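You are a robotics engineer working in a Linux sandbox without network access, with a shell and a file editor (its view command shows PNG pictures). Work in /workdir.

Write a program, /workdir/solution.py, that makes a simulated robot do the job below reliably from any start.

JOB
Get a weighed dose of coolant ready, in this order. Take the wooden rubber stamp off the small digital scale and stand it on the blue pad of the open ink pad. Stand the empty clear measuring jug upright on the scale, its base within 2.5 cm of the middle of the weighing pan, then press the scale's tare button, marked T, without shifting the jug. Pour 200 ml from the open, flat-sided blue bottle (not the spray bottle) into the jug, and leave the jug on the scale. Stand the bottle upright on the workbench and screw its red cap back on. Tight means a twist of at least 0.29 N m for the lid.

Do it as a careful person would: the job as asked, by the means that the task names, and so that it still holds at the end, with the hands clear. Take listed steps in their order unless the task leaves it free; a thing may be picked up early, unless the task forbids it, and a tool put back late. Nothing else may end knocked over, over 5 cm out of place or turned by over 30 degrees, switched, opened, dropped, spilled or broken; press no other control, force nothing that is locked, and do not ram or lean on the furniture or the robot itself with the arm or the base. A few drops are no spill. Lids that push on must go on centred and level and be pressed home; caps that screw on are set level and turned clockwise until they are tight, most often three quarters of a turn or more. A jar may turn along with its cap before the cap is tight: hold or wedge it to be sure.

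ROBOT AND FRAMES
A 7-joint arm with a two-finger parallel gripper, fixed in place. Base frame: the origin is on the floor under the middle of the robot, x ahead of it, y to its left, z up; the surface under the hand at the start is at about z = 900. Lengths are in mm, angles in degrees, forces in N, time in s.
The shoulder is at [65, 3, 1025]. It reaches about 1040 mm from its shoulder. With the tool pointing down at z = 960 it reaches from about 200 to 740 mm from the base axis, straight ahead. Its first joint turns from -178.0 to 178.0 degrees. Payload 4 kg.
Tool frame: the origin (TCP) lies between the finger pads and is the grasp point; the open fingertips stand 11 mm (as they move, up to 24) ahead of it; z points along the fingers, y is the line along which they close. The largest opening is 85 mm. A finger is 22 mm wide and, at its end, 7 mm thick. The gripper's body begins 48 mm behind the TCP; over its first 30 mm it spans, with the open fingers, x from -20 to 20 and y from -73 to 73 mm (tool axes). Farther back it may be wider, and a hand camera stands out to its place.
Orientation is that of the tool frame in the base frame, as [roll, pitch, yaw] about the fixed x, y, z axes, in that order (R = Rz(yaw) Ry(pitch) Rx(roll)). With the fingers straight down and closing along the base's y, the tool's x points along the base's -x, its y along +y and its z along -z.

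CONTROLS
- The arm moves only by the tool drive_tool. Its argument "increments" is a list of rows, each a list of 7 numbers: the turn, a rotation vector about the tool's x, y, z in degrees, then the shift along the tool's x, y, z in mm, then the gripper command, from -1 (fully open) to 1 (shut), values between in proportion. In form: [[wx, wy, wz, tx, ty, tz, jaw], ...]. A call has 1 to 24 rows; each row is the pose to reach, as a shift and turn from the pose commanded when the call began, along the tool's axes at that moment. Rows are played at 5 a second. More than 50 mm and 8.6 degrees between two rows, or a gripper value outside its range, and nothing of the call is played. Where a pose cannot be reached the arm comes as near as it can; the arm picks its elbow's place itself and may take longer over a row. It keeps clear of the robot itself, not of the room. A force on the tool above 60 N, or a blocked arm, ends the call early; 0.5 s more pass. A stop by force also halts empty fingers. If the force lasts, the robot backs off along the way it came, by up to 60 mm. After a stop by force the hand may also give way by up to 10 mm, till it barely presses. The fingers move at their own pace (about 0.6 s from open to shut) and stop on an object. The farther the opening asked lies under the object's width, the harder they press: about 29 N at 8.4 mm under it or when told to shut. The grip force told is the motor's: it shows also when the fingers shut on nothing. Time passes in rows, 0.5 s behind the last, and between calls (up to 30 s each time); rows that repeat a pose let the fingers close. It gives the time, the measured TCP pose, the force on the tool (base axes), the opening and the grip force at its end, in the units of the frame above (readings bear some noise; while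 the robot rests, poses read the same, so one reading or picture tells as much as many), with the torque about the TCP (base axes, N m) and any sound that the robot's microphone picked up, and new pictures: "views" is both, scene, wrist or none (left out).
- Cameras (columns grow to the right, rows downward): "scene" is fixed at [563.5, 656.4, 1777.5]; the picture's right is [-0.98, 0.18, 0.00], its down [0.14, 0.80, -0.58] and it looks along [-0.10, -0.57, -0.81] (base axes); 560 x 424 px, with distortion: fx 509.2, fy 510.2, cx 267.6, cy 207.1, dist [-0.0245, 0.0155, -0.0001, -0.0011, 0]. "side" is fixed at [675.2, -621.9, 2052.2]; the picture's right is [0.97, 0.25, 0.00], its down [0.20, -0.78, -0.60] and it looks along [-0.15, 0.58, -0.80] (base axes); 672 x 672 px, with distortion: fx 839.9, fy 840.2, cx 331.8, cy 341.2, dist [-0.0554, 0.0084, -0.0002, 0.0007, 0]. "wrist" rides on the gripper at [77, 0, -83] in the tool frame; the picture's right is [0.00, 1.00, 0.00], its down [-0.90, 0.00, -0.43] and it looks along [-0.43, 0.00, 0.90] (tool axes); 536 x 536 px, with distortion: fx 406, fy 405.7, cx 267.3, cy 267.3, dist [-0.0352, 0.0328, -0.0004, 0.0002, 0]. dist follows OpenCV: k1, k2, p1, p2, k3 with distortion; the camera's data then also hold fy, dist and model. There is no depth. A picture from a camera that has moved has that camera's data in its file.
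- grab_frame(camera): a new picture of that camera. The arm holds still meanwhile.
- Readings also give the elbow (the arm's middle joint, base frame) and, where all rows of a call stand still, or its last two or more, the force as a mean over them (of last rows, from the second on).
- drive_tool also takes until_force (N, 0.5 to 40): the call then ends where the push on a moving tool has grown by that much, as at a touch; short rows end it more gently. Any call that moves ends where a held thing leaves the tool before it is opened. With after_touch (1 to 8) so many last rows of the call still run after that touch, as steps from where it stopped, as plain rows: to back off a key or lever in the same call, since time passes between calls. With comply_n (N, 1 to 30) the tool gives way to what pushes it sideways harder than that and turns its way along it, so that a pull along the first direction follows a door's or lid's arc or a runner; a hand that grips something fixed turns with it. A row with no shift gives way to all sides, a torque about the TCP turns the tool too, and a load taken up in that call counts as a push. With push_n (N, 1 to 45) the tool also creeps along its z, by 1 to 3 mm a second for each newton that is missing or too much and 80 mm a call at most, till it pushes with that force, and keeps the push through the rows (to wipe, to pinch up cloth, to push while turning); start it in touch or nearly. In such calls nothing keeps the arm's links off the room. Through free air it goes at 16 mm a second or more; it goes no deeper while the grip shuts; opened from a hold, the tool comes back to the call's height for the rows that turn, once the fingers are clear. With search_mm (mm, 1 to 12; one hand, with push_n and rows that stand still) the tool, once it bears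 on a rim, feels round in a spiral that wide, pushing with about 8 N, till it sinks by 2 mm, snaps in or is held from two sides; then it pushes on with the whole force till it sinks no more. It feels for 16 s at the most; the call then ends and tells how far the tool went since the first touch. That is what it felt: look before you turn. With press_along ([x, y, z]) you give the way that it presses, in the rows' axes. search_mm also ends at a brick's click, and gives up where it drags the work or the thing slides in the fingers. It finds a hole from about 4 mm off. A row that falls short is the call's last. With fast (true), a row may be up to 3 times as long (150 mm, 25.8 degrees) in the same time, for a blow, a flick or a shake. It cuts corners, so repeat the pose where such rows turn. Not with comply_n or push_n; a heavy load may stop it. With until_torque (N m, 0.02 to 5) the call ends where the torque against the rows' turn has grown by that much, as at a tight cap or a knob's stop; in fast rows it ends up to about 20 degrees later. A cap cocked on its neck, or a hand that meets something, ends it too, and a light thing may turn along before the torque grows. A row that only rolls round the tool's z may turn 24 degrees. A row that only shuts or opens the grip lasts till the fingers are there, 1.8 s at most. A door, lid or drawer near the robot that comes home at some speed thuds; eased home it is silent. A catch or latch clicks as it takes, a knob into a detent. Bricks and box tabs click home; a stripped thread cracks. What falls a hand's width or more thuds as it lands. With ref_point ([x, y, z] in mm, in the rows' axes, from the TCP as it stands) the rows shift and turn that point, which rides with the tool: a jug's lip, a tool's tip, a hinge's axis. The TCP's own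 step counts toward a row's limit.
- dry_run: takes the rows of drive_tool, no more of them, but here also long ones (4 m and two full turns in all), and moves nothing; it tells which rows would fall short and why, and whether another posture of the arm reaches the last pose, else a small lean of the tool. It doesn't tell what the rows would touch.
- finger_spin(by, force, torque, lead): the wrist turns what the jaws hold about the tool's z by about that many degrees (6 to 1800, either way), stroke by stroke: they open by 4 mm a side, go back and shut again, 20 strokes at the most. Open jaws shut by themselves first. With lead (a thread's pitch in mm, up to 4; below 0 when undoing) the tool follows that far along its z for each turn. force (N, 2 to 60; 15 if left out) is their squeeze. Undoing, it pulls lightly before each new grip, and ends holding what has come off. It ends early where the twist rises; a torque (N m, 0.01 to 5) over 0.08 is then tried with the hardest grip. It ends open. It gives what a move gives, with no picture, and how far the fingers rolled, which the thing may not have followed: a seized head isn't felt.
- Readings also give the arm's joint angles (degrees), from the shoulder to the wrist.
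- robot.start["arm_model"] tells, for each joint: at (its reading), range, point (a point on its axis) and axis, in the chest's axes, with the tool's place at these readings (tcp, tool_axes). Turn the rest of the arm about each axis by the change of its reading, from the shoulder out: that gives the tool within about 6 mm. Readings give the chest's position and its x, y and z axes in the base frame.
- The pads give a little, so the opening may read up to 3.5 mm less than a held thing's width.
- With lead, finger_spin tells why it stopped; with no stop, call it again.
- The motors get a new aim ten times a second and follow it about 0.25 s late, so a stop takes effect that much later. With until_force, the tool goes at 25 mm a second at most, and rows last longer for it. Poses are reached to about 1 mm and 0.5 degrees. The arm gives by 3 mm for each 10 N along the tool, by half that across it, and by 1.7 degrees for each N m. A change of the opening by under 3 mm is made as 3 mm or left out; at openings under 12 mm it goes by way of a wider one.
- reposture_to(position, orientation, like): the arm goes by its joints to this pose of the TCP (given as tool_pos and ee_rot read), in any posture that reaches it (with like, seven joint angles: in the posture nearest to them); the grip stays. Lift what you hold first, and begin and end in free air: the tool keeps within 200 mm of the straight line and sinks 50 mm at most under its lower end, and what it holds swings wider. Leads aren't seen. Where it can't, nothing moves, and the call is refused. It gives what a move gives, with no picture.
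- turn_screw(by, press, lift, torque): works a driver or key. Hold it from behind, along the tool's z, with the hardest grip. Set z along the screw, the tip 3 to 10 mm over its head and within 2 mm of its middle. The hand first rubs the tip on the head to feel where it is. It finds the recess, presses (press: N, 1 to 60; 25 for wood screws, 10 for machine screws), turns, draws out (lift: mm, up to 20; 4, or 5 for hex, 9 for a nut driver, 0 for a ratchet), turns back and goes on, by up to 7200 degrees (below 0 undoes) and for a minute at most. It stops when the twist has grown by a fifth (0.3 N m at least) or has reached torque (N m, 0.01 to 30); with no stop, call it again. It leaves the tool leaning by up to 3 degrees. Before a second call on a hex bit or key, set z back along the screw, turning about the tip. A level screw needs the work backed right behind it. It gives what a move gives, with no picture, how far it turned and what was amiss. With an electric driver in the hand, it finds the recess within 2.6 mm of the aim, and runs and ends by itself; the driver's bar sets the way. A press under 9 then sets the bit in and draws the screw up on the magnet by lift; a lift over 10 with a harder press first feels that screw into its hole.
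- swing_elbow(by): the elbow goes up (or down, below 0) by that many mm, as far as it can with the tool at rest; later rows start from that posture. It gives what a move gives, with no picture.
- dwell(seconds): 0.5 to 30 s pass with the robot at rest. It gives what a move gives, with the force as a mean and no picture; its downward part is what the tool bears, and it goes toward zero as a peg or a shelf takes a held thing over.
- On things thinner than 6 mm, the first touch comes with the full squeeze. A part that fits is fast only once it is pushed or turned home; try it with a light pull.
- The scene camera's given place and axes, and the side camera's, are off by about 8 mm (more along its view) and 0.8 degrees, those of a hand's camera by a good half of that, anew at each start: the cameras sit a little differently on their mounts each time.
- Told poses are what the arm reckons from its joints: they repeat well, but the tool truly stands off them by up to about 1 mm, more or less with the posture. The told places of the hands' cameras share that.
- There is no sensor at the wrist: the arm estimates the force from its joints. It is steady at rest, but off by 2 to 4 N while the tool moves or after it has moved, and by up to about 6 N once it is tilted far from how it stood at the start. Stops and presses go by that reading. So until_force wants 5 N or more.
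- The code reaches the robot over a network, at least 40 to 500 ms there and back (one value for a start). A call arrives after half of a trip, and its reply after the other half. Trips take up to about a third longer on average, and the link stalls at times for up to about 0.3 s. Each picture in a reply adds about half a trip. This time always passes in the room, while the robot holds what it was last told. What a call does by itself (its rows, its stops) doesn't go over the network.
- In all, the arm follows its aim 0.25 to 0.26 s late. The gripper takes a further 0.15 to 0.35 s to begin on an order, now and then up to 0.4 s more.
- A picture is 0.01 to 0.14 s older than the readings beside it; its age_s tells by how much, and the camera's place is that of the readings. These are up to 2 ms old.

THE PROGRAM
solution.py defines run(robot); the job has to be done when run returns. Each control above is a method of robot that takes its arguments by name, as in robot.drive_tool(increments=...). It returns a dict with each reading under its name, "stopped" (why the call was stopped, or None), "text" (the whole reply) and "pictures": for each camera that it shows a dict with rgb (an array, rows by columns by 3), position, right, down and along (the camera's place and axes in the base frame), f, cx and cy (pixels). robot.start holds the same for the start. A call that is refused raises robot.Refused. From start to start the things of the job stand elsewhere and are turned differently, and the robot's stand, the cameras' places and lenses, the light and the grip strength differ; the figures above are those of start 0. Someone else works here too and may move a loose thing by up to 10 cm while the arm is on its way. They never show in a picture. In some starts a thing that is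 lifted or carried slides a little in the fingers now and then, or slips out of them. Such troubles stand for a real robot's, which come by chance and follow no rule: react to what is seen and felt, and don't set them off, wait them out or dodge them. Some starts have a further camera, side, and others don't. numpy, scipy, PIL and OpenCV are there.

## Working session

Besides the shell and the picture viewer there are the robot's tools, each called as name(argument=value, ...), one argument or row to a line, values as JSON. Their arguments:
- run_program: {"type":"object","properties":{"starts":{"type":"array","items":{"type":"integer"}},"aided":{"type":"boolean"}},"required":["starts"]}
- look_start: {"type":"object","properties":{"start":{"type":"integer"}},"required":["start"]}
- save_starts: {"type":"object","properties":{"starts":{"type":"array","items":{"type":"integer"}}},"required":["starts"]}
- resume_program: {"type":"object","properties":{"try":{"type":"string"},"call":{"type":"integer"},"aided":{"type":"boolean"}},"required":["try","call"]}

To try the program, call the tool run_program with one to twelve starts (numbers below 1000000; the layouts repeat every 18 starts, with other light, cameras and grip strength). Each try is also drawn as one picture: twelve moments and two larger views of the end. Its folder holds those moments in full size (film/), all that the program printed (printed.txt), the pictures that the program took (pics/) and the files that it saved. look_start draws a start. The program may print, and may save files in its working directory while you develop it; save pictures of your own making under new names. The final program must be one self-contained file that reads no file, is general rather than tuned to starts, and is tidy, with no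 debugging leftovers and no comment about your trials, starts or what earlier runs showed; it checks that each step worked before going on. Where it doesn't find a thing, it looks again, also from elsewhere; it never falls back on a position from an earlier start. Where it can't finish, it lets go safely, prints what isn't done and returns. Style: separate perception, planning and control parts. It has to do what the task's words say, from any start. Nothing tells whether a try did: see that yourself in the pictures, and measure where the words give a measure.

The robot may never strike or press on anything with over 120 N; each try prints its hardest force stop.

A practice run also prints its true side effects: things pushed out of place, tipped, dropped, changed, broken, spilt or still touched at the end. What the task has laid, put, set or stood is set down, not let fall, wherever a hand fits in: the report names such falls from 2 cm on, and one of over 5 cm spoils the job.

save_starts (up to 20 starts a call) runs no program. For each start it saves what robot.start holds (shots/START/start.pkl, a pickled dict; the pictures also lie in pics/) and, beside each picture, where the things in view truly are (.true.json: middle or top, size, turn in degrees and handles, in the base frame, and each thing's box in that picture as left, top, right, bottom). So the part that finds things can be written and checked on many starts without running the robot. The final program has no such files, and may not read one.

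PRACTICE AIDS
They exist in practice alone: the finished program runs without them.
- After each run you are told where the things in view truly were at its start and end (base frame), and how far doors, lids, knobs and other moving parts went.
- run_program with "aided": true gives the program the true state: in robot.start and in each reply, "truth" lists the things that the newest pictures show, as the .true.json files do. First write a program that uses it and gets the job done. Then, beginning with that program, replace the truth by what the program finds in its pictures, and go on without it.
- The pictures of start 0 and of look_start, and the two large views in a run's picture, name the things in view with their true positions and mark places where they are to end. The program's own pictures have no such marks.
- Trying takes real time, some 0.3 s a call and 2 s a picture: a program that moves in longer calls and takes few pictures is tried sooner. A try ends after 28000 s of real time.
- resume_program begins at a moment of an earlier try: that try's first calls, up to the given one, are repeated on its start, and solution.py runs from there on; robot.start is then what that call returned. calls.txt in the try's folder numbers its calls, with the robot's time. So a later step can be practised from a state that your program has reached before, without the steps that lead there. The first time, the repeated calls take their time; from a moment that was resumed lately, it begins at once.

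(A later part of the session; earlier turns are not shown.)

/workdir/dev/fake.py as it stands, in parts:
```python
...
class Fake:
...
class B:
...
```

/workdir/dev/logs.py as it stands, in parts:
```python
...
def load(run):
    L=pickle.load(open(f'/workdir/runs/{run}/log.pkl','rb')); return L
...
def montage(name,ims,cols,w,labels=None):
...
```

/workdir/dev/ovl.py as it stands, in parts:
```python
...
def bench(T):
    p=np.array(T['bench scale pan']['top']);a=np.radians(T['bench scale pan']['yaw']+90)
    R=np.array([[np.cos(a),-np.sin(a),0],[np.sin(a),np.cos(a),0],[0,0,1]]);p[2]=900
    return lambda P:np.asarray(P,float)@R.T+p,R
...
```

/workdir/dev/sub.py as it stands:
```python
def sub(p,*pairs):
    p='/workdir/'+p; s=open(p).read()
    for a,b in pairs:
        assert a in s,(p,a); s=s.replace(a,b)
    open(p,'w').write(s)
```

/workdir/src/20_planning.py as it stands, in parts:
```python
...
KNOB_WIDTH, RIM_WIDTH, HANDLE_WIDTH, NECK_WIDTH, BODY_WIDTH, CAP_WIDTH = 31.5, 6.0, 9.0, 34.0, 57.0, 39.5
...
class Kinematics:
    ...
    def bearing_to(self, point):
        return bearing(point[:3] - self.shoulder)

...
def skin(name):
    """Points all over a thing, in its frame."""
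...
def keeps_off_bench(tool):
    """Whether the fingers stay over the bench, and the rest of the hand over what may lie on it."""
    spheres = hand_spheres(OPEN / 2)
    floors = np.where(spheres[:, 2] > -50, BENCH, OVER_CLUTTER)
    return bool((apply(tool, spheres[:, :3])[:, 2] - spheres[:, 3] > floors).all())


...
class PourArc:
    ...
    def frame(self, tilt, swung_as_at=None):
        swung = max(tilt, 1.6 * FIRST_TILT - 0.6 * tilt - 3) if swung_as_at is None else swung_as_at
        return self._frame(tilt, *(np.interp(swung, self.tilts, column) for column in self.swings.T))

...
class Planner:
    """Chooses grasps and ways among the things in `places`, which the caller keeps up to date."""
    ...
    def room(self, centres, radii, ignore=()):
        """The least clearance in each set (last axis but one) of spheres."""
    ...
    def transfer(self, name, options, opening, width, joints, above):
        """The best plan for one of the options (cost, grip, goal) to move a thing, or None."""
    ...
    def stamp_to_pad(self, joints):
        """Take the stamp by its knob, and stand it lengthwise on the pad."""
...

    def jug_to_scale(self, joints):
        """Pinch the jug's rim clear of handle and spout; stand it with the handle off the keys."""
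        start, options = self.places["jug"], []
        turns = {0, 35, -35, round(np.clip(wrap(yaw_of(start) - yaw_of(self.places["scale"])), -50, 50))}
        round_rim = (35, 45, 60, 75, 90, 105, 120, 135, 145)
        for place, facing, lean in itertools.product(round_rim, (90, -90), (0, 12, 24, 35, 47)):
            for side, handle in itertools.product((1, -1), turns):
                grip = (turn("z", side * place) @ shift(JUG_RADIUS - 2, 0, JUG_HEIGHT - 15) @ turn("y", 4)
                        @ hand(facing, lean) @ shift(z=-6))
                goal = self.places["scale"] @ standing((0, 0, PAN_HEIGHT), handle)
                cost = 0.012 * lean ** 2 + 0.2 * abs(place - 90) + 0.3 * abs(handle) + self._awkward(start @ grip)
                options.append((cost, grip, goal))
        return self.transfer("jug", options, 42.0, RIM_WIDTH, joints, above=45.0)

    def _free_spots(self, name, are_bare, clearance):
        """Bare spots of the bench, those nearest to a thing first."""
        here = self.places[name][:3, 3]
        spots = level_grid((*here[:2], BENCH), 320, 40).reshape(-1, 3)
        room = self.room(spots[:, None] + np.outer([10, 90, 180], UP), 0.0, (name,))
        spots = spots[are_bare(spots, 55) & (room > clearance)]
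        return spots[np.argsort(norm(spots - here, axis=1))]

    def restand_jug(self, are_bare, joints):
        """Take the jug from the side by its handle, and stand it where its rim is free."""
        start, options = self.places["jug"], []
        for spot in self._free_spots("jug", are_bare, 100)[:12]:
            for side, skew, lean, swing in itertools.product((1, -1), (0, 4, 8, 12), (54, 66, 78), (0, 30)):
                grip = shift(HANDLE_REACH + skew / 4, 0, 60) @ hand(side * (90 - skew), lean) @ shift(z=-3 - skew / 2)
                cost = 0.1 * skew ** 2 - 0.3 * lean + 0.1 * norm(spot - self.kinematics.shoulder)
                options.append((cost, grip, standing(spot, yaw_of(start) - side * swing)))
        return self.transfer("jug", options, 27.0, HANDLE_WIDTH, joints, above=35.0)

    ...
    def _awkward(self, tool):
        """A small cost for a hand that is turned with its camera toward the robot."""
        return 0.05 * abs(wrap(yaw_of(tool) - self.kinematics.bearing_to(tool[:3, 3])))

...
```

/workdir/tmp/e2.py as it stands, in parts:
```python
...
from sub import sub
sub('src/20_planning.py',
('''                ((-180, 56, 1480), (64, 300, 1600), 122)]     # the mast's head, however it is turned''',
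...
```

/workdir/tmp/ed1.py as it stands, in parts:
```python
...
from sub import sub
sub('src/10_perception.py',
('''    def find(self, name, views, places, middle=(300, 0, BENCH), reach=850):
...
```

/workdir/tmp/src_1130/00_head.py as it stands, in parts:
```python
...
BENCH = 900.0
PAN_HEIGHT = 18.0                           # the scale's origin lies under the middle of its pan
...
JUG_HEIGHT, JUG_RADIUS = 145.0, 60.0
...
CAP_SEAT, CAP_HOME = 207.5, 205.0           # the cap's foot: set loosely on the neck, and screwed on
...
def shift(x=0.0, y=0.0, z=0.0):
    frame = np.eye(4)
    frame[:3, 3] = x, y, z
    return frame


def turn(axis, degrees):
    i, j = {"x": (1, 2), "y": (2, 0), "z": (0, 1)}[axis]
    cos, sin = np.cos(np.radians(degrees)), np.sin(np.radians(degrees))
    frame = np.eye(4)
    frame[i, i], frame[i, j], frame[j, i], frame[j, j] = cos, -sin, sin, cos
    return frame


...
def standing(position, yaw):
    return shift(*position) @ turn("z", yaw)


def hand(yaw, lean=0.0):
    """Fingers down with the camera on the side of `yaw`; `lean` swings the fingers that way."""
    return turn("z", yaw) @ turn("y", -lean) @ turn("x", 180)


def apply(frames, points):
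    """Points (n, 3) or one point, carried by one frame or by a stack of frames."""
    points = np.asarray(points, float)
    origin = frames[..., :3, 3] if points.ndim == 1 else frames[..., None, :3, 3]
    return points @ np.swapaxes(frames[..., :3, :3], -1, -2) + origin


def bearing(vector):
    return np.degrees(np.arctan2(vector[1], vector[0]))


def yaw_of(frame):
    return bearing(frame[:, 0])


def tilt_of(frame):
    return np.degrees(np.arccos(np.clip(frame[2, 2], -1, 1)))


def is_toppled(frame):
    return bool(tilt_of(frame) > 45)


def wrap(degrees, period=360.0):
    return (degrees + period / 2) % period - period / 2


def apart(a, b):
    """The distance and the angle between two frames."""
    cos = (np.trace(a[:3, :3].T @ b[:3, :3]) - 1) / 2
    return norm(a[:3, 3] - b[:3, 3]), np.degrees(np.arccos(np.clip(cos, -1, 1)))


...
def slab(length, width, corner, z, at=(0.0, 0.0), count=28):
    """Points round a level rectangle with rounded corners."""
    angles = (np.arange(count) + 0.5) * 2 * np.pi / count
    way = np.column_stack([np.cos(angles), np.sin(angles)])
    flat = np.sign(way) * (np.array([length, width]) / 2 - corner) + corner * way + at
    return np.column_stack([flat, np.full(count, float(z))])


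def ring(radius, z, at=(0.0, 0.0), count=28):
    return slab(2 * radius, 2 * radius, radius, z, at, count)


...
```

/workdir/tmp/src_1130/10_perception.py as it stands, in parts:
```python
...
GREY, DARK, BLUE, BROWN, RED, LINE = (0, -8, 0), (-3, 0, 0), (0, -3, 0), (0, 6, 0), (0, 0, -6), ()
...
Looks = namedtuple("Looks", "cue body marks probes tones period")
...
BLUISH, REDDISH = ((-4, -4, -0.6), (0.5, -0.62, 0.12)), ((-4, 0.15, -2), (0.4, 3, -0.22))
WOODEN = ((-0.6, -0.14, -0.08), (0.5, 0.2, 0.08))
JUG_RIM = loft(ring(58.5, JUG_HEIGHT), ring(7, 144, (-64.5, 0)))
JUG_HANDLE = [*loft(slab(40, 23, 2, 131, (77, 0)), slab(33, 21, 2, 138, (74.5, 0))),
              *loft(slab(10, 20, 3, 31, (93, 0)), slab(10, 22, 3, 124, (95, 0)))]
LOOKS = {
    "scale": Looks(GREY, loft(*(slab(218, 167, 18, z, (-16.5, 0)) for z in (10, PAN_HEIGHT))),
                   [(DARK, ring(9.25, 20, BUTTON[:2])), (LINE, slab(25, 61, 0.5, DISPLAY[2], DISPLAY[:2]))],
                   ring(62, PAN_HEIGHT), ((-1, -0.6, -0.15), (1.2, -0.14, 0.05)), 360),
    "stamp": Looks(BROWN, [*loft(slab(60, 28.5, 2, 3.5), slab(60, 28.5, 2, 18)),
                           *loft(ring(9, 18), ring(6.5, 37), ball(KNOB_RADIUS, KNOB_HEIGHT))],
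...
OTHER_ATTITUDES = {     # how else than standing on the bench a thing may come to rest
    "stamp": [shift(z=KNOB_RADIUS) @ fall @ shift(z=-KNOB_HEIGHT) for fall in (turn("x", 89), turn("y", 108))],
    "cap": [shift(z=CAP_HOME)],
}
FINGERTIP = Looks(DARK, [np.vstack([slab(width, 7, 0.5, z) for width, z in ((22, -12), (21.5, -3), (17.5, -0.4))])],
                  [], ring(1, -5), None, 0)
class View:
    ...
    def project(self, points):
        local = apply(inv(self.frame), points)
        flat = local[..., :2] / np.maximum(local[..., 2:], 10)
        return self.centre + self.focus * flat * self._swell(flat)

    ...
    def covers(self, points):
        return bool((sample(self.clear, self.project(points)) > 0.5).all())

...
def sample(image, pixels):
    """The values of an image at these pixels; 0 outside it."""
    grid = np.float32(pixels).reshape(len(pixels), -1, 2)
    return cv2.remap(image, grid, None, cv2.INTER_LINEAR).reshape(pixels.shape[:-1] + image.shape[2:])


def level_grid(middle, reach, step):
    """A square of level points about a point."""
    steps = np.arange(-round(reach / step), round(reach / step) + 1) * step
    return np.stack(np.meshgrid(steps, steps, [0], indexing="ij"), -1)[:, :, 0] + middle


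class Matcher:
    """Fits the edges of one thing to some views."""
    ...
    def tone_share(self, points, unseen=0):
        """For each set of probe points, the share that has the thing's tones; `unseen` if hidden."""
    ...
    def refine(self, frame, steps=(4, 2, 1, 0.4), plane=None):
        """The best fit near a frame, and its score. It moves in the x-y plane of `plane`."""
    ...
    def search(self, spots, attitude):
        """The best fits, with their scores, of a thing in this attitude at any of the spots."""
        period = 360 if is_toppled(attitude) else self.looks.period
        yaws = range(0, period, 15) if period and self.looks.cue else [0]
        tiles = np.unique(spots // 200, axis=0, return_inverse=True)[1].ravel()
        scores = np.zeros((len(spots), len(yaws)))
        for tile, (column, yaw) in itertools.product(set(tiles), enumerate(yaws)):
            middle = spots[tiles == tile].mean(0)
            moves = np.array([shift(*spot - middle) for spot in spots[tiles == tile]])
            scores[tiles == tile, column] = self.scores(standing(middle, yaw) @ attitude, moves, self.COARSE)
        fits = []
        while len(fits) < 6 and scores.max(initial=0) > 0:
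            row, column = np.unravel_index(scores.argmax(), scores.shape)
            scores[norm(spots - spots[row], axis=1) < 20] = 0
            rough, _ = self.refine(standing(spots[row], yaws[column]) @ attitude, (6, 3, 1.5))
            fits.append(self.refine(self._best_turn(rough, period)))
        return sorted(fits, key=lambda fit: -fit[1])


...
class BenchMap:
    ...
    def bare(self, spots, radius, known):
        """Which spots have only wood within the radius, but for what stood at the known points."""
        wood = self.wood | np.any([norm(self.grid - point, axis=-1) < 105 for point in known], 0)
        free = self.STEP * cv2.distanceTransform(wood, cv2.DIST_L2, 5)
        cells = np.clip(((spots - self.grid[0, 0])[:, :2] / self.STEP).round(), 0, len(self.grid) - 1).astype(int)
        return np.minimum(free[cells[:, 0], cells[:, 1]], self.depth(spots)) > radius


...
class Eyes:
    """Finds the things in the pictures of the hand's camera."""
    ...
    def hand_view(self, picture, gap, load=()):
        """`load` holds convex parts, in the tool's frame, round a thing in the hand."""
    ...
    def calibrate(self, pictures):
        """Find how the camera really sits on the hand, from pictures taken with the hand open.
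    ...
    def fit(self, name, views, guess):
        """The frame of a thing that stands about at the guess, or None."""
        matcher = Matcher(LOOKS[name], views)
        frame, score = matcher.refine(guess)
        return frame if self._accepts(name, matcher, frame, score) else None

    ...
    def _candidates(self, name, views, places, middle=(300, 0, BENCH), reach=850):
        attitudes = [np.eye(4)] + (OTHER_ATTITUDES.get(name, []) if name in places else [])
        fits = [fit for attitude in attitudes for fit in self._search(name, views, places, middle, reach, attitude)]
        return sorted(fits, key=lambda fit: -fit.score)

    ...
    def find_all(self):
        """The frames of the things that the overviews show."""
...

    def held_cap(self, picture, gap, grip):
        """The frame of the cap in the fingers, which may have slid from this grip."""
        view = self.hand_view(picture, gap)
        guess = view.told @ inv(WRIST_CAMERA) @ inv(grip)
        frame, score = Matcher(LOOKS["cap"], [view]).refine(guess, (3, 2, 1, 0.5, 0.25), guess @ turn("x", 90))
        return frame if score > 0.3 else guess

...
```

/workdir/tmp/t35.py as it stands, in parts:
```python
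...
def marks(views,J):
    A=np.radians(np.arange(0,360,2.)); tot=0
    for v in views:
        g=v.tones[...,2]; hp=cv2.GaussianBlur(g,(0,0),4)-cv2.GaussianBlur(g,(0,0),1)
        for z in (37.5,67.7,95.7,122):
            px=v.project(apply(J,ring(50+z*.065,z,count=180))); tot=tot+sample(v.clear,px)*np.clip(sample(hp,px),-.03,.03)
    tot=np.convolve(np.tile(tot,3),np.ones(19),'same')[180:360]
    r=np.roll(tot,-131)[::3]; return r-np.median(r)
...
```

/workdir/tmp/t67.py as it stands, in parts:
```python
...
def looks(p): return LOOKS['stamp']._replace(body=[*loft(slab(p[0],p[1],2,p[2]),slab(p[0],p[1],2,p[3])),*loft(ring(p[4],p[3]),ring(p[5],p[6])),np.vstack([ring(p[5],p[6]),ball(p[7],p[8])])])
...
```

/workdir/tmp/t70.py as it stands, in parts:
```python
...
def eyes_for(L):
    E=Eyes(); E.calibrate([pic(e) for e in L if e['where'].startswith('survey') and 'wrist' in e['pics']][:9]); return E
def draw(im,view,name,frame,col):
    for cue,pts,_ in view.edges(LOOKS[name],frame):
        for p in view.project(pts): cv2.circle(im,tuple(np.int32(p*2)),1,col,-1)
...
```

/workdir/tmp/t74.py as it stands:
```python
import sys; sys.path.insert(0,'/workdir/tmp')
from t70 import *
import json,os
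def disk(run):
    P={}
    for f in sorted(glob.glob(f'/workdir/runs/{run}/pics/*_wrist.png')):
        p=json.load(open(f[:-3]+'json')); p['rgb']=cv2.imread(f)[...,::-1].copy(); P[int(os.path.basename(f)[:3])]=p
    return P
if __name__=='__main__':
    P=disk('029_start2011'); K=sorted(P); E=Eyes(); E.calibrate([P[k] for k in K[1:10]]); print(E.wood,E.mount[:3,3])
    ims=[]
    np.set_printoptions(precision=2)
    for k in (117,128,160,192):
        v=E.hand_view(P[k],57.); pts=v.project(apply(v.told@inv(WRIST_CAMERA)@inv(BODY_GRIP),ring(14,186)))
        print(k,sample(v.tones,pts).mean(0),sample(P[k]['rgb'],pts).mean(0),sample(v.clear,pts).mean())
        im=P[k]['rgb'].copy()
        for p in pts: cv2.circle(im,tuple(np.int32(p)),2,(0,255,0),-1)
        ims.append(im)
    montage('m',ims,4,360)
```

```bash
cd /workdir && cp -r src tmp/src_1330 && cat > tmp/e3.py <<'EOF'
import sys; sys.path.insert(0,'dev')
from sub import sub
sub('src/20_planning.py',
('''    def jug_to_scale(self, joints):
        """Pinch the jug's rim clear of handle and spout; stand it with the handle off the keys."""
        start, options = self.places["jug"], []
        turns = {0, 35, -35, round(np.clip(wrap(yaw_of(start) - yaw_of(self.places["scale"])), -50, 50))}
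        round_rim = (35, 45, 60, 75, 90, 105, 120, 135, 145)
        for place, facing, lean in itertools.product(round_rim, (90, -90), (0, 12, 24, 35, 47)):
            for side, handle in itertools.product((1, -1), turns):
                grip = (turn("z", side * place) @ shift(JUG_RADIUS - 2, 0, JUG_HEIGHT - 15) @ turn("y", 4)
                        @ hand(facing, lean) @ shift(z=-6))
                goal = self.places["scale"] @ standing((0, 0, PAN_HEIGHT), handle)
                cost = 0.012 * lean ** 2 + 0.2 * abs(place - 90) + 0.3 * abs(handle) + self._awkward(start @ grip)
                options.append((cost, grip, goal))
        return self.transfer("jug", options, 42.0, RIM_WIDTH, joints, above=45.0)
''','''    def _jug_to(self, goals, leans, joints):
        """Pinch the jug's rim clear of handle and spout, and stand it at one of the goals (cost, frame)."""
        start, options = self.places["jug"], []
        round_rim = (35, 45, 60, 75, 90, 105, 120, 135, 145)
        for place, facing, lean, side in itertools.product(round_rim, (90, -90), leans, (1, -1)):
            grip = (turn("z", side * place) @ shift(JUG_RADIUS - 2, 0, JUG_HEIGHT - 15) @ turn("y", 4)
                    @ hand(facing, lean) @ shift(z=-6))
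            if keeps_off_bench(start @ grip):
                cost = 0.012 * lean ** 2 + 0.2 * abs(place - 90) + self._awkward(start @ grip)
                options += [(cost + more, grip, goal) for more, goal in goals]
        return self.transfer("jug", options, 42.0, RIM_WIDTH, joints, above=45.0)

    def jug_to_scale(self, joints):
        """Stand the jug on the pan, with its handle off the keys."""
        scale = self.places["scale"]
        turns = {0, 35, -35, round(np.clip(wrap(yaw_of(self.places["jug"]) - yaw_of(scale)), -50, 50))}
        goals = [(0.3 * abs(handle), scale @ standing((0, 0, PAN_HEIGHT), handle)) for handle in turns]
        return self._jug_to(goals, (0, 12, 24, 35, 47), joints)
'''),
('''    def restand_jug(self, are_bare, joints):''','''    def stand_jug_up(self, are_bare, joints):
        """Stand the toppled jug up on the bench."""
        spots = self._free_spots("jug", are_bare, 85)[:60:3]
        goals = [standing(spot, yaw) for spot in spots for yaw in range(0, 360, 30)]
        return self._jug_to([(0.2 * sum(apart(self.places["jug"], goal)), goal) for goal in goals], (35, 47, 58), joints)

    def restand_jug(self, are_bare, joints):'''))
sub('src/10_perception.py',
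('''    "cap": [shift(z=CAP_HOME)],''','''    "jug": [shift(z=54) @ turn("y", 86.6) @ shift(z=-JUG_HEIGHT / 2) @ turn("z", handle) for handle in (64, -64)],
    "cap": [shift(z=CAP_HOME)],'''))
EOF
python tmp/e3.py; dev/build.sh; cat > tmp/t96.py <<'EOF'
import sys; sys.path.insert(0,'/workdir/dev')
import fake; from fake import *
rng=np.random.default_rng(1); res=[]
for n in map(int,sys.argv[1:]):
    F=fake.F=Fake(n); P=F.P; P['stamp']=P['pad']@shift(z=14); j0=P['jug']; out=[]
    rng=np.random.default_rng(n)
    for k in range(5):
        while 1:
            c=j0[:3,3]+rng.uniform(0,.4)*(P['scale']-j0)[:3,3]+np.append(rng.normal(0,70,2),0); yaw=rng.uniform(-180,180)
            P['jug']=standing(c,F.K.bearing_to(c)+yaw)@OTHER_ATTITUDES['jug'][rng.integers(2)]
            pl=Planner(F.K,P)
            if pl.room(apply(P['jug'],skin('jug')),0,('jug',))>3: break
        t=time.time(); plan=None
        for lee in (0,1):
            pl.leeway=lee; plan=pl.stand_jug_up(lambda p,r:B().bare(p,r,0),F.q)
            if plan: break
        out.append(f"{yaw:.0f}@{norm((c-F.K.shoulder)[:2]):.0f}:{'OK%d/%.0f'%(lee,180-tilt_of(plan.grip)) if plan else '--'}({time.time()-t:.0f}s)"); res.append(plan is not None)
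    print(n,*out,flush=True)
print(np.mean(res))
EOF
(python tmp/t96.py 0 1 2 3 4 5 6 7 8 > tmp/f1.txt 2>&1 & python tmp/t96.py 9 10 11 12 13 14 15 16 17 > tmp/f2.txt 2>&1; wait); cat tmp/f1.txt tmp/f2.txt
```

```text
1936 solution.py
0 16@711:--(1s) 15@571:--(0s) -135@764:OK0/35(0s) -68@766:OK0/58(1s) -39@804:--(1s)
1 162@587:OK0/47(2s) 18@508:--(2s) -61@583:OK0/58(1s) -35@586:--(2s) -79@537:OK0/35(1s)
2 -22@685:--(1s) -40@713:--(1s) -16@708:--(1s) -106@728:OK0/35(0s) -50@648:--(1s)
3 -10@640:--(1s) 47@666:--(1s) -26@620:--(1s) -75@567:OK0/47(1s) -103@645:OK0/35(1s)
4 -151@705:--(1s) 134@675:--(1s) -25@764:--(1s) -55@648:OK0/58(2s) -69@687:OK0/47(1s)
5 -162@628:OK0/47(1s) -23@674:--(2s) -82@618:OK0/35(1s) -98@659:OK0/35(0s) -63@648:OK0/47(1s)
6 65@657:OK0/58(1s) -142@571:OK0/47(1s) 99@623:--(1s) 133@536:OK0/58(1s) -104@631:OK0/35(1s)
7 -99@645:OK0/47(4s) -88@716:OK0/47(2s) 105@651:--(1s) -122@492:OK0/35(1s) -12@763:--(1s)
8 -126@661:OK0/35(1s) -38@681:--(1s) 74@663:--(1s) 40@720:--(1s) -46@691:--(1s)
0.4888888888888889
9 -170@624:OK0/47(1s) 102@723:--(1s) -99@751:OK0/35(1s) 62@707:--(2s) 42@757:--(1s)
10 -27@867:--(1s) 54@842:--(1s) -175@768:OK0/47(1s) -97@836:OK0/47(1s) -52@819:--(1s)
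11 -170@732:OK0/35(1s) 4@664:--(2s) -127@657:OK0/35(1s) -168@669:OK0/58(1s) 35@606:--(2s)
12 -115@742:OK0/35(1s) -142@599:OK0/35(1s) 154@762:OK0/58(1s) 161@717:--(2s) 105@550:OK0/58(0s)
13 -86@469:OK0/35(0s) 148@727:OK0/35(1s) -100@648:OK0/35(1s) 165@715:OK0/35(1s) 56@736:--(1s)
14 53@767:--(1s) -125@602:OK1/35(5s) 59@680:--(2s) -103@623:OK0/35(1s) 155@553:OK0/58(2s)
15 -50@544:OK0/47(1s) -160@609:OK0/58(1s) 44@602:--(1s) 156@581:OK0/35(1s) -83@517:OK0/35(0s)
16 -113@742:OK0/35(1s) 165@631:OK0/35(1s) -33@669:--(1s) 63@715:--(1s) -54@646:OK0/58(1s)
17 -14@575:--(1s) -98@522:--(1s) 47@548:--(1s) -132@587:--(2s) -122@579:OK0/58(1s)
0.5777777777777777
```

```bash
cd /workdir && python - <<'EOF'
import sys; sys.path.insert(0,'dev')
from sub import sub
sub('src/10_perception.py',("yaws = range(0, period, 15) if period and self.looks.cue else [0]","yaws = range(0, period, 15) if period and (self.looks.cue or is_toppled(attitude)) else [0]"))
EOF
dev/build.sh; cat > tmp/t97.py <<'EOF'
import sys,time; sys.path.insert(0,'/workdir/tmp')
from t74 import *
P=disk('032_start2025'); K=sorted(P); E=Eyes(); E.calibrate([P[k] for k in K[1:10]]); PL=E.find_all(); PL['stamp']=PL['pad']@shift(z=14)
ims=[]
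for k in K:
    if k<52: continue
    v=E.hand_view(P[k],85.)
    if not v.covers(np.array([[468,608,952.]])): continue
    t=time.time(); C=E._candidates('jug',[v],PL,np.array([384,650,900.]),180)
    print(k,round(time.time()-t),[(round(float(c.score),2),c.good,round(tilt_of(c.frame)),apply(c.frame,(14,0,72)).round().tolist(),round(bearing(c.frame[:,2]))) for c in C[:3]],'upright',round(max(c.score for c in C if not is_toppled(c.frame)),2),flush=True)
    im=cv2.resize(P[k]['rgb'],None,None,2,2); draw(im,v,'jug',C[0].frame,(255,0,255))
    ims.append(cv2.getRectSubPix(im,(500,500),tuple(map(float,2*v.project(np.array([[468,608,952.]]))[0]))))
    if len(ims)==8: break
montage('m',ims,4,360)
EOF
python tmp/t97.py
```

```text
1936 solution.py
52 5 [(0.58, np.True_, 87, [196.0, 504.0, 948.0], 121), (0.58, np.True_, 87, [196.0, 504.0, 948.0], 121), (0.55, np.True_, 87, [208.0, 466.0, 948.0], 131)] upright 0.5
54 4 [(0.43, np.True_, 0, [310.0, 723.0, 972.0], 0), (0.31, np.False_, 87, [429.0, 793.0, 948.0], 2), (0.3, np.False_, 87, [388.0, 564.0, 948.0], 146)] upright 0.43
69 6 [(0.39, np.False_, 87, [252.0, 688.0, 948.0], -135), (0.34, np.False_, 87, [229.0, 711.0, 948.0], -135), (0.33, np.False_, 87, [267.0, 672.0, 948.0], -135)] upright 0.32
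72 6 [(0.53, np.True_, 87, [152.0, 596.0, 948.0], -136), (0.51, np.True_, 87, [131.0, 609.0, 948.0], -137), (0.34, np.False_, 87, [259.0, 706.0, 948.0], -135)] upright 0.23
74 6 [(0.42, np.True_, 87, [241.0, 491.0, 948.0], 135), (0.41, np.False_, 87, [246.0, 497.0, 948.0], 135), (0.4, np.False_, 87, [260.0, 492.0, 948.0], 135)] upright 0.2
78 6 [(0.35, np.False_, 87, [468.0, 609.0, 948.0], -55), (0.25, np.False_, 0, [414.0, 484.0, 972.0], 0), (0.24, np.False_, 87, [186.0, 753.0, 948.0], 45)] upright 0.25
80 4 [(0.32, np.False_, 87, [468.0, 609.0, 948.0], -54), (0.3, np.False_, 87, [477.0, 633.0, 948.0], -128), (0.3, np.False_, 87, [477.0, 633.0, 948.0], -128)] upright 0.18
109 6 [(0.33, np.False_, 87, [243.0, 489.0, 948.0], 137), (0.33, np.False_, 87, [243.0, 489.0, 948.0], 138), (0.31, np.False_, 87, [249.0, 693.0, 948.0], -136)] upright 0.19
```

View /workdir/tmp/m.png

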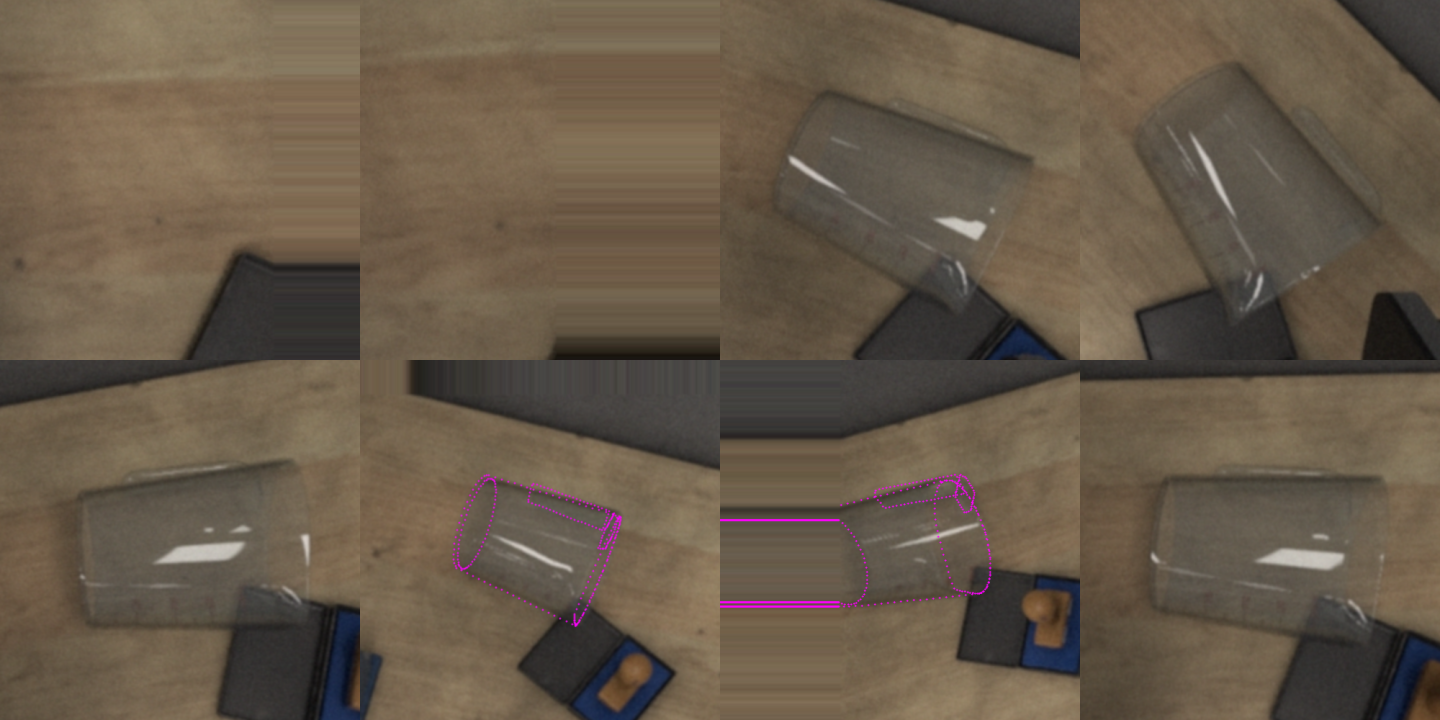

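```bash
cd /workdir && cat > tmp/t98.py <<'EOF'
import sys,time; sys.path.insert(0,'/workdir/tmp')
from t74 import *
np.set_printoptions(precision=2)
P=disk('032_start2025'); K=sorted(P); E=Eyes(); E.calibrate([P[k] for k in K[1:10]]); PL=E.find_all(); PL['stamp']=PL['pad']@shift(z=14)
v=E.hand_view(P[78],85.); F=E._candidates('jug',[v],PL,np.array([468,608,900.]),30)[0].frame
J=LOOKS['jug']
A=J._replace(cue=GREY,marks=[]); B=J._replace(cue=GREY,marks=J.marks[:2]); C=J._replace(cue=GREY)
for k in K:
    if k<60: continue
    v=E.hand_view(P[k],85.)
    if not v.covers(apply(F,[(0,0,0),(0,0,145)])): continue
    t=sample(cv2.blur(v.tones,(3,3)),v.project(apply(F,J.probes))[:,None])[:,0]
    print(k,[(round(float(s),2),np.round(apart(f,F)).tolist()) for f,s in (Matcher(x,[v]).refine(F) for x in (J,A,B,C))],np.percentile(t,20,0),np.percentile(t,80,0))
EOF
python tmp/t98.py
```

```text
69 [(0.25, [2.0, 2.0]), (0.29, [6.0, 2.0]), (0.2, [2.0, 2.0]), (0.16, [2.0, 2.0])] [-0.27 -0.19 -0.03] [-0.2  -0.16 -0.01]
72 [(0.34, [3.0, 2.0]), (0.25, [4.0, 4.0]), (0.18, [3.0, 2.0]), (0.18, [3.0, 2.0])] [-0.26 -0.21 -0.03] [-0.17 -0.17 -0.01]
74 [(0.28, [2.0, 0.0]), (0.23, [1.0, 5.0]), (0.26, [8.0, 1.0]), (0.2, [1.0, 3.0])] [-0.25 -0.2  -0.03] [-0.14 -0.15 -0.01]
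78 [(0.35, [0.0, 0.0]), (0.29, [2.0, 2.0]), (0.22, [1.0, 0.0]), (0.27, [0.0, 0.0])] [-0.21 -0.19 -0.02] [-0.12 -0.16 -0.01]
109 [(0.26, [2.0, 0.0]), (0.26, [5.0, 2.0]), (0.21, [6.0, 0.0]), (0.16, [1.0, 3.0])] [-0.25 -0.18 -0.03] [-0.15 -0.15 -0.01]
111 [(0.37, [3.0, 2.0]), (0.24, [5.0, 2.0]), (0.19, [2.0, 1.0]), (0.2, [3.0, 2.0])] [-0.22 -0.21 -0.03] [-0.13 -0.17 -0.01]
115 [(0.28, [2.0, 0.0]), (0.25, [2.0, 4.0]), (0.25, [7.0, 3.0]), (0.19, [11.0, 2.0])] [-0.21 -0.2  -0.03] [-0.08 -0.15 -0.01]
118 [(0.32, [0.0, 0.0]), (0.29, [4.0, 4.0]), (0.2, [3.0, 1.0]), (0.24, [4.0, 5.0])] [-0.21 -0.19 -0.03] [-0.13 -0.16 -0.02]
159 [(0.28, [2.0, 0.0]), (0.26, [2.0, 3.0]), (0.24, [8.0, 0.0]), (0.17, [1.0, 1.0])] [-0.16 -0.18 -0.03] [-0.07 -0.15 -0.01]
162 [(0.27, [2.0, 2.0]), (0.27, [2.0, 5.0]), (0.18, [2.0, 1.0]), (0.15, [3.0, 2.0])] [-0.21 -0.2  -0.03] [-0.16 -0.17 -0.01]
166 [(0.41, [2.0, 1.0]), (0.28, [3.0, 6.0]), (0.29, [2.0, 2.0]), (0.25, [1.0, 0.0])] [-0.31 -0.17 -0.02] [0. 0. 0.]
170 [(0.35, [2.0, 1.0]), (0.24, [3.0, 1.0]), (0.18, [3.0, 1.0]), (0.23, [3.0, 1.0])] [-0.21 -0.18 -0.02] [-0.14 -0.15 -0.01]
196 [(0.36, [2.0, 3.0]), (0.31, [3.0, 4.0]), (0.21, [4.0, 1.0]), (0.26, [9.0, 6.0])] [-0.16 -0.2  -0.02] [-0.04 -0.17 -0.01]
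198 [(0.36, [1.0, 2.0]), (0.3, [1.0, 5.0]), (0.19, [3.0, 0.0]), (0.25, [1.0, 1.0])] [-0.14 -0.18 -0.02] [-0.06 -0.15 -0.02]
```

```bash
cd /workdir && cat runs/029_start2007/printed.txt; cat > tmp/t99.py <<'EOF'
import sys; sys.path.insert(0,'/workdir/dev')
import fake; from fake import *
for n in range(18):
    F=fake.F=Fake(n); P=F.P; pl=Planner(F.K,P); s=pl.stamp_to_pad(F.q); P['stamp']=P['pad']@shift(z=14); p=pl.jug_to_scale(F.q)
    print(n,'stamp',[round(f[2,3]-900) for f in s.way],'jug',p and [round(f[2,3]-900) for f in p.way],p and round(180-tilt_of(p.grip)))
EOF
python tmp/t99.py
```

```text
Setback: not where it was: the jug.
Setback: the arm was stopped (stopped in row 5: the held thing left the tool; the commanded pose is now the measured one).
The scale shows 205 g.
Setback: not where it was: the bottle.
0 stamp [55, 84, 14] jug [9, 9, 55, 63, 18] 24
1 stamp [55, 84, 14] jug [55, 63, 18] 13
2 stamp [55, 84, 14] jug [9, 9, 110, 110, 63, 18] 24
3 stamp [55, 84, 14] jug [55, 63, 18] 13
4 stamp [55, 84, 14] jug [55, 63, 63, 18] 24
5 stamp [55, 84, 14] jug [55, 63, 18] 13
6 stamp [55, 84, 14] jug [55, 63, 63, 18] 13
7 stamp [55, 84, 14] jug [9, 9, 55, 63, 18] 24
8 stamp [55, 84, 14] jug [55, 63, 18] 24
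9 stamp [55, 84, 14] jug [9, 9, 110, 110, 63, 18] 24
10 stamp [55, 84, 14] jug [9, 9, 55, 63, 18] 35
11 stamp [55, 84, 14] jug [55, 63, 63, 18] 24
12 stamp [55, 84, 14] jug [9, 9, 55, 63, 18] 24
13 stamp [55, 84, 14] jug [9, 9, 110, 110, 110, 63, 18] 24
14 stamp [55, 84, 14] jug [180, 180, 180, 63, 18] 13
15 stamp [55, 84, 14] jug [9, 9, 55, 63, 18] 13
16 stamp [55, 84, 14] jug [9, 9, 55, 63, 63, 18] 35
17 stamp [55, 84, 84, 14] jug [55, 63, 63, 18] 24
```

```bash
cd /workdir && cat > tmp/e4.py <<'EOF'
import sys; sys.path.insert(0,'dev')
from sub import sub
sub('src/10_perception.py',
('''    "jug": [shift(z=54) @ turn("y", 86.6) @ shift(z=-JUG_HEIGHT / 2) @ turn("z", handle) for handle in (64, -64)],
''',''),
('''FINGERTIP = Looks(''','''JUG_LYING = [shift(z=54) @ turn("y", 86.6) @ shift(z=-JUG_HEIGHT / 2) @ turn("z", handle) for handle in (64, -64)]
FINGERTIP = Looks('''),
('''WOODEN = ((-0.6, -0.14, -0.08), (0.5, 0.2, 0.08))
''','''WOODEN = ((-0.6, -0.14, -0.08), (0.5, 0.2, 0.08))
HAZY = ((-0.6, -0.36, -0.08), (0.5, -0.08, 0.05))       # the wood, seen through the jug
'''),
('''    def held_cap(self''','''    def lying_jug(self, view, middle):
        """The frame of the jug on its side near a point, or None. Its edges are faint, but it hazes the wood."""
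        matcher = Matcher(LOOKS["jug"]._replace(tones=HAZY), [view])
        spots = level_grid((*middle[:2], BENCH), 260, matcher.COARSE).reshape(-1, 3)
        spots = spots[self.bench.bare(spots, 25, [middle]) & (matcher.tone_share(spots[:, None] + ring(40, 54)) > 0.8)]
        fits = [fit for attitude in [np.eye(4), *JUG_LYING] for fit in matcher.search(spots, attitude)]
        frame, score = max(fits, key=lambda fit: fit[1], default=(None, 0))
        if score > 0.2 and is_toppled(frame):
            inner, outer = (apply(frame, np.vstack([ring(40, z), ring(40, JUG_HEIGHT - z)])) for z in (25, -45))
            self.dbg = score, matcher.tone_share(inner[None])[0], Matcher(LOOKS["jug"]._replace(tones=WOODEN), [view]).tone_share(apply(standing(apply(frame,(0,0,72)),bearing(frame[:,2])),slab(220,160,30,0))[None])[0]
            return frame
        return None

    def held_cap(self'''))
EOF
python tmp/e4.py; dev/build.sh; cat > tmp/t100.py <<'EOF'
import sys,time; sys.path.insert(0,'/workdir/tmp')
from t74 import *
np.set_printoptions(precision=2)
if sys.argv[1]=='true':
  P=disk('032_start2025'); K=sorted(P); E=Eyes(); E.calibrate([P[k] for k in K[1:10]])
  for k in K:
    if k<60: continue
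    v=E.hand_view(P[k],85.)
    if not v.covers(np.array([[468,608,952.]])): continue
    t=time.time(); f=E.lying_jug(v,np.array([384,650,900.]))
    print(k,round(time.time()-t),f is not None and (apply(f,(14,0,72)).round(),round(bearing(f[:,2])),np.array(E.dbg)),flush=True)
else:
  for run in sys.argv[1:]:
    L=load(run); E=eyes_for(L); n=0; out=[]
    for i,e in enumerate(L):
        if 'wrist' not in e['pics'] or e['where'].startswith(('pour','tight','put_cap')): continue
        j=L[30]['places']['jug'][:3,3]
        v=E.hand_view(pic(e),e['rep']['finger_gap'])
        if not v.covers(j[None]): continue
        n+=1; f=E.lying_jug(v,j)
        if f is not None: out.append((i,e['where'][:9],np.array(E.dbg)))
    print(run,n,*out,flush=True)
EOF
(python tmp/t100.py true; python tmp/t100.py 030_start62 030_start63 030_start64) > tmp/f1.txt 2>&1 & python tmp/t100.py 030_start65 030_start66 030_start2011 028_start49 > tmp/f2.txt 2>&1; wait; cat tmp/f1.txt tmp/f2.txt
```

```text
1950 solution.py
69 2 (array([468., 610., 948.]), -53, array([0.25, 0.92, 0.73]))
72 3 (array([467., 609., 948.]), -53, array([0.34, 0.95, 0.66]))
74 2 (array([467., 610., 948.]), -55, array([0.28, 0.95, 0.68]))
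78 2 (array([468., 608., 948.]), -55, array([0.35, 0.95, 0.68]))
80 2 (array([468., 609., 948.]), -54, array([0.32, 0.84, 0.41]))
109 3 (array([469., 607., 948.]), -55, array([0.26, 0.92, 0.68]))
111 2 (array([467., 609., 948.]), -53, array([0.37, 0.95, 0.66]))
115 2 (array([467., 612., 948.]), -52, array([0.29, 0.9 , 0.68]))
118 2 (array([467., 608., 948.]), -56, array([0.32, 0.95, 0.68]))
121 2 (array([468., 609., 948.]), -54, array([0.33, 0.8 , 0.41]))
159 2 (array([468., 607., 948.]), -55, array([0.28, 0.9 , 0.68]))
162 2 (array([467., 610., 948.]), -53, array([0.27, 0.93, 0.68]))
166 1 (array([460., 621., 948.]), 31, array([0.43, 0.8 , 0.34]))
170 2 (array([469., 606., 948.]), -55, array([0.35, 0.93, 0.58]))
179 2 (array([477., 634., 948.]), -138, array([0.34, 0.86, 0.38]))
196 2 (array([469., 609., 948.]), -52, array([0.36, 0.95, 0.69]))
198 2 (array([469., 609., 948.]), -53, array([0.36, 0.81, 0.41]))
030_start62 14
030_start63 6
030_start64 4
030_start65 13
030_start66 7
030_start2011 7
028_start49 7
```

```bash
cd /workdir && wc -l src/*.py && diff -r tmp/src_1330 src; cat dev/build.sh
```

```text
   161 src/00_head.py
   478 src/10_perception.py
    65 src/15_display.py
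   615 src/20_planning.py
   118 src/30_control.py
    73 src/35_doser.py
   440 src/40_job.py
  1950 total
diff -r tmp/src_1330/10_perception.py src/10_perception.py
26a27
> HAZY = ((-0.6, -0.36, -0.08), (0.5, -0.08, 0.05))       # the wood, seen through the jug
54a56
> JUG_LYING = [shift(z=54) @ turn("y", 86.6) @ shift(z=-JUG_HEIGHT / 2) @ turn("z", handle) for handle in (64, -64)]
218c220
<         yaws = range(0, period, 15) if period and self.looks.cue else [0]
---
>         yaws = range(0, period, 15) if period and (self.looks.cue or is_toppled(attitude)) else [0]
429a432,444
> 
>     def lying_jug(self, view, middle):
>         """The frame of the jug on its side near a point, or None. Its edges are faint, but it hazes the wood."""
>         matcher = Matcher(LOOKS["jug"]._replace(tones=HAZY), [view])
>         spots = level_grid((*middle[:2], BENCH), 260, matcher.COARSE).reshape(-1, 3)
>         spots = spots[self.bench.bare(spots, 25, [middle]) & (matcher.tone_share(spots[:, None] + ring(40, 54)) > 0.8)]
>         fits = [fit for attitude in [np.eye(4), *JUG_LYING] for fit in matcher.search(spots, attitude)]
>         frame, score = max(fits, key=lambda fit: fit[1], default=(None, 0))
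>         if score > 0.2 and is_toppled(frame):
>             inner, outer = (apply(frame, np.vstack([ring(40, z), ring(40, JUG_HEIGHT - z)])) for z in (25, -45))
>             self.dbg = score, matcher.tone_share(inner[None])[0], Matcher(LOOKS["jug"]._replace(tones=WOODEN), [view]).tone_share(apply(standing(apply(frame,(0,0,72)),bearing(frame[:,2])),slab(220,160,30,0))[None])[0]
>             return frame
>         return None
diff -r tmp/src_1330/20_planning.py src/20_planning.py
441,442c441,442
<     def jug_to_scale(self, joints):
<         """Pinch the jug's rim clear of handle and spout; stand it with the handle off the keys."""
---
>     def _jug_to(self, goals, leans, joints):
>         """Pinch the jug's rim clear of handle and spout, and stand it at one of the goals (cost, frame)."""
444d443
<         turns = {0, 35, -35, round(np.clip(wrap(yaw_of(start) - yaw_of(self.places["scale"])), -50, 50))}
446,452c445,450
<         for place, facing, lean in itertools.product(round_rim, (90, -90), (0, 12, 24, 35, 47)):
<             for side, handle in itertools.product((1, -1), turns):
<                 grip = (turn("z", side * place) @ shift(JUG_RADIUS - 2, 0, JUG_HEIGHT - 15) @ turn("y", 4)
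<                         @ hand(facing, lean) @ shift(z=-6))
<                 goal = self.places["scale"] @ standing((0, 0, PAN_HEIGHT), handle)
<                 cost = 0.012 * lean ** 2 + 0.2 * abs(place - 90) + 0.3 * abs(handle) + self._awkward(start @ grip)
<                 options.append((cost, grip, goal))
---
>         for place, facing, lean, side in itertools.product(round_rim, (90, -90), leans, (1, -1)):
>             grip = (turn("z", side * place) @ shift(JUG_RADIUS - 2, 0, JUG_HEIGHT - 15) @ turn("y", 4)
>                     @ hand(facing, lean) @ shift(z=-6))
>             if keeps_off_bench(start @ grip):
>                 cost = 0.012 * lean ** 2 + 0.2 * abs(place - 90) + self._awkward(start @ grip)
>                 options += [(cost + more, grip, goal) for more, goal in goals]
454a453,459
>     def jug_to_scale(self, joints):
>         """Stand the jug on the pan, with its handle off the keys."""
>         scale = self.places["scale"]
>         turns = {0, 35, -35, round(np.clip(wrap(yaw_of(self.places["jug"]) - yaw_of(scale)), -50, 50))}
>         goals = [(0.3 * abs(handle), scale @ standing((0, 0, PAN_HEIGHT), handle)) for handle in turns]
>         return self._jug_to(goals, (0, 12, 24, 35, 47), joints)
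> 
461a467,472
> 
>     def stand_jug_up(self, are_bare, joints):
>         """Stand the toppled jug up on the bench."""
>         spots = self._free_spots("jug", are_bare, 85)[:60:3]
>         goals = [standing(spot, yaw) for spot in spots for yaw in range(0, 360, 30)]
>         return self._jug_to([(0.2 * sum(apart(self.places["jug"], goal)), goal) for goal in goals], (35, 47, 58), joints)
#!/bin/bash
# usage: build.sh [dev parts...]
cd /workdir; cat src/*.py > solution.py
for p in "$@"; do cat dev/$p.py >> solution.py; done
python -m py_compile solution.py && wc -l solution.py; rm -rf __pycache__
```

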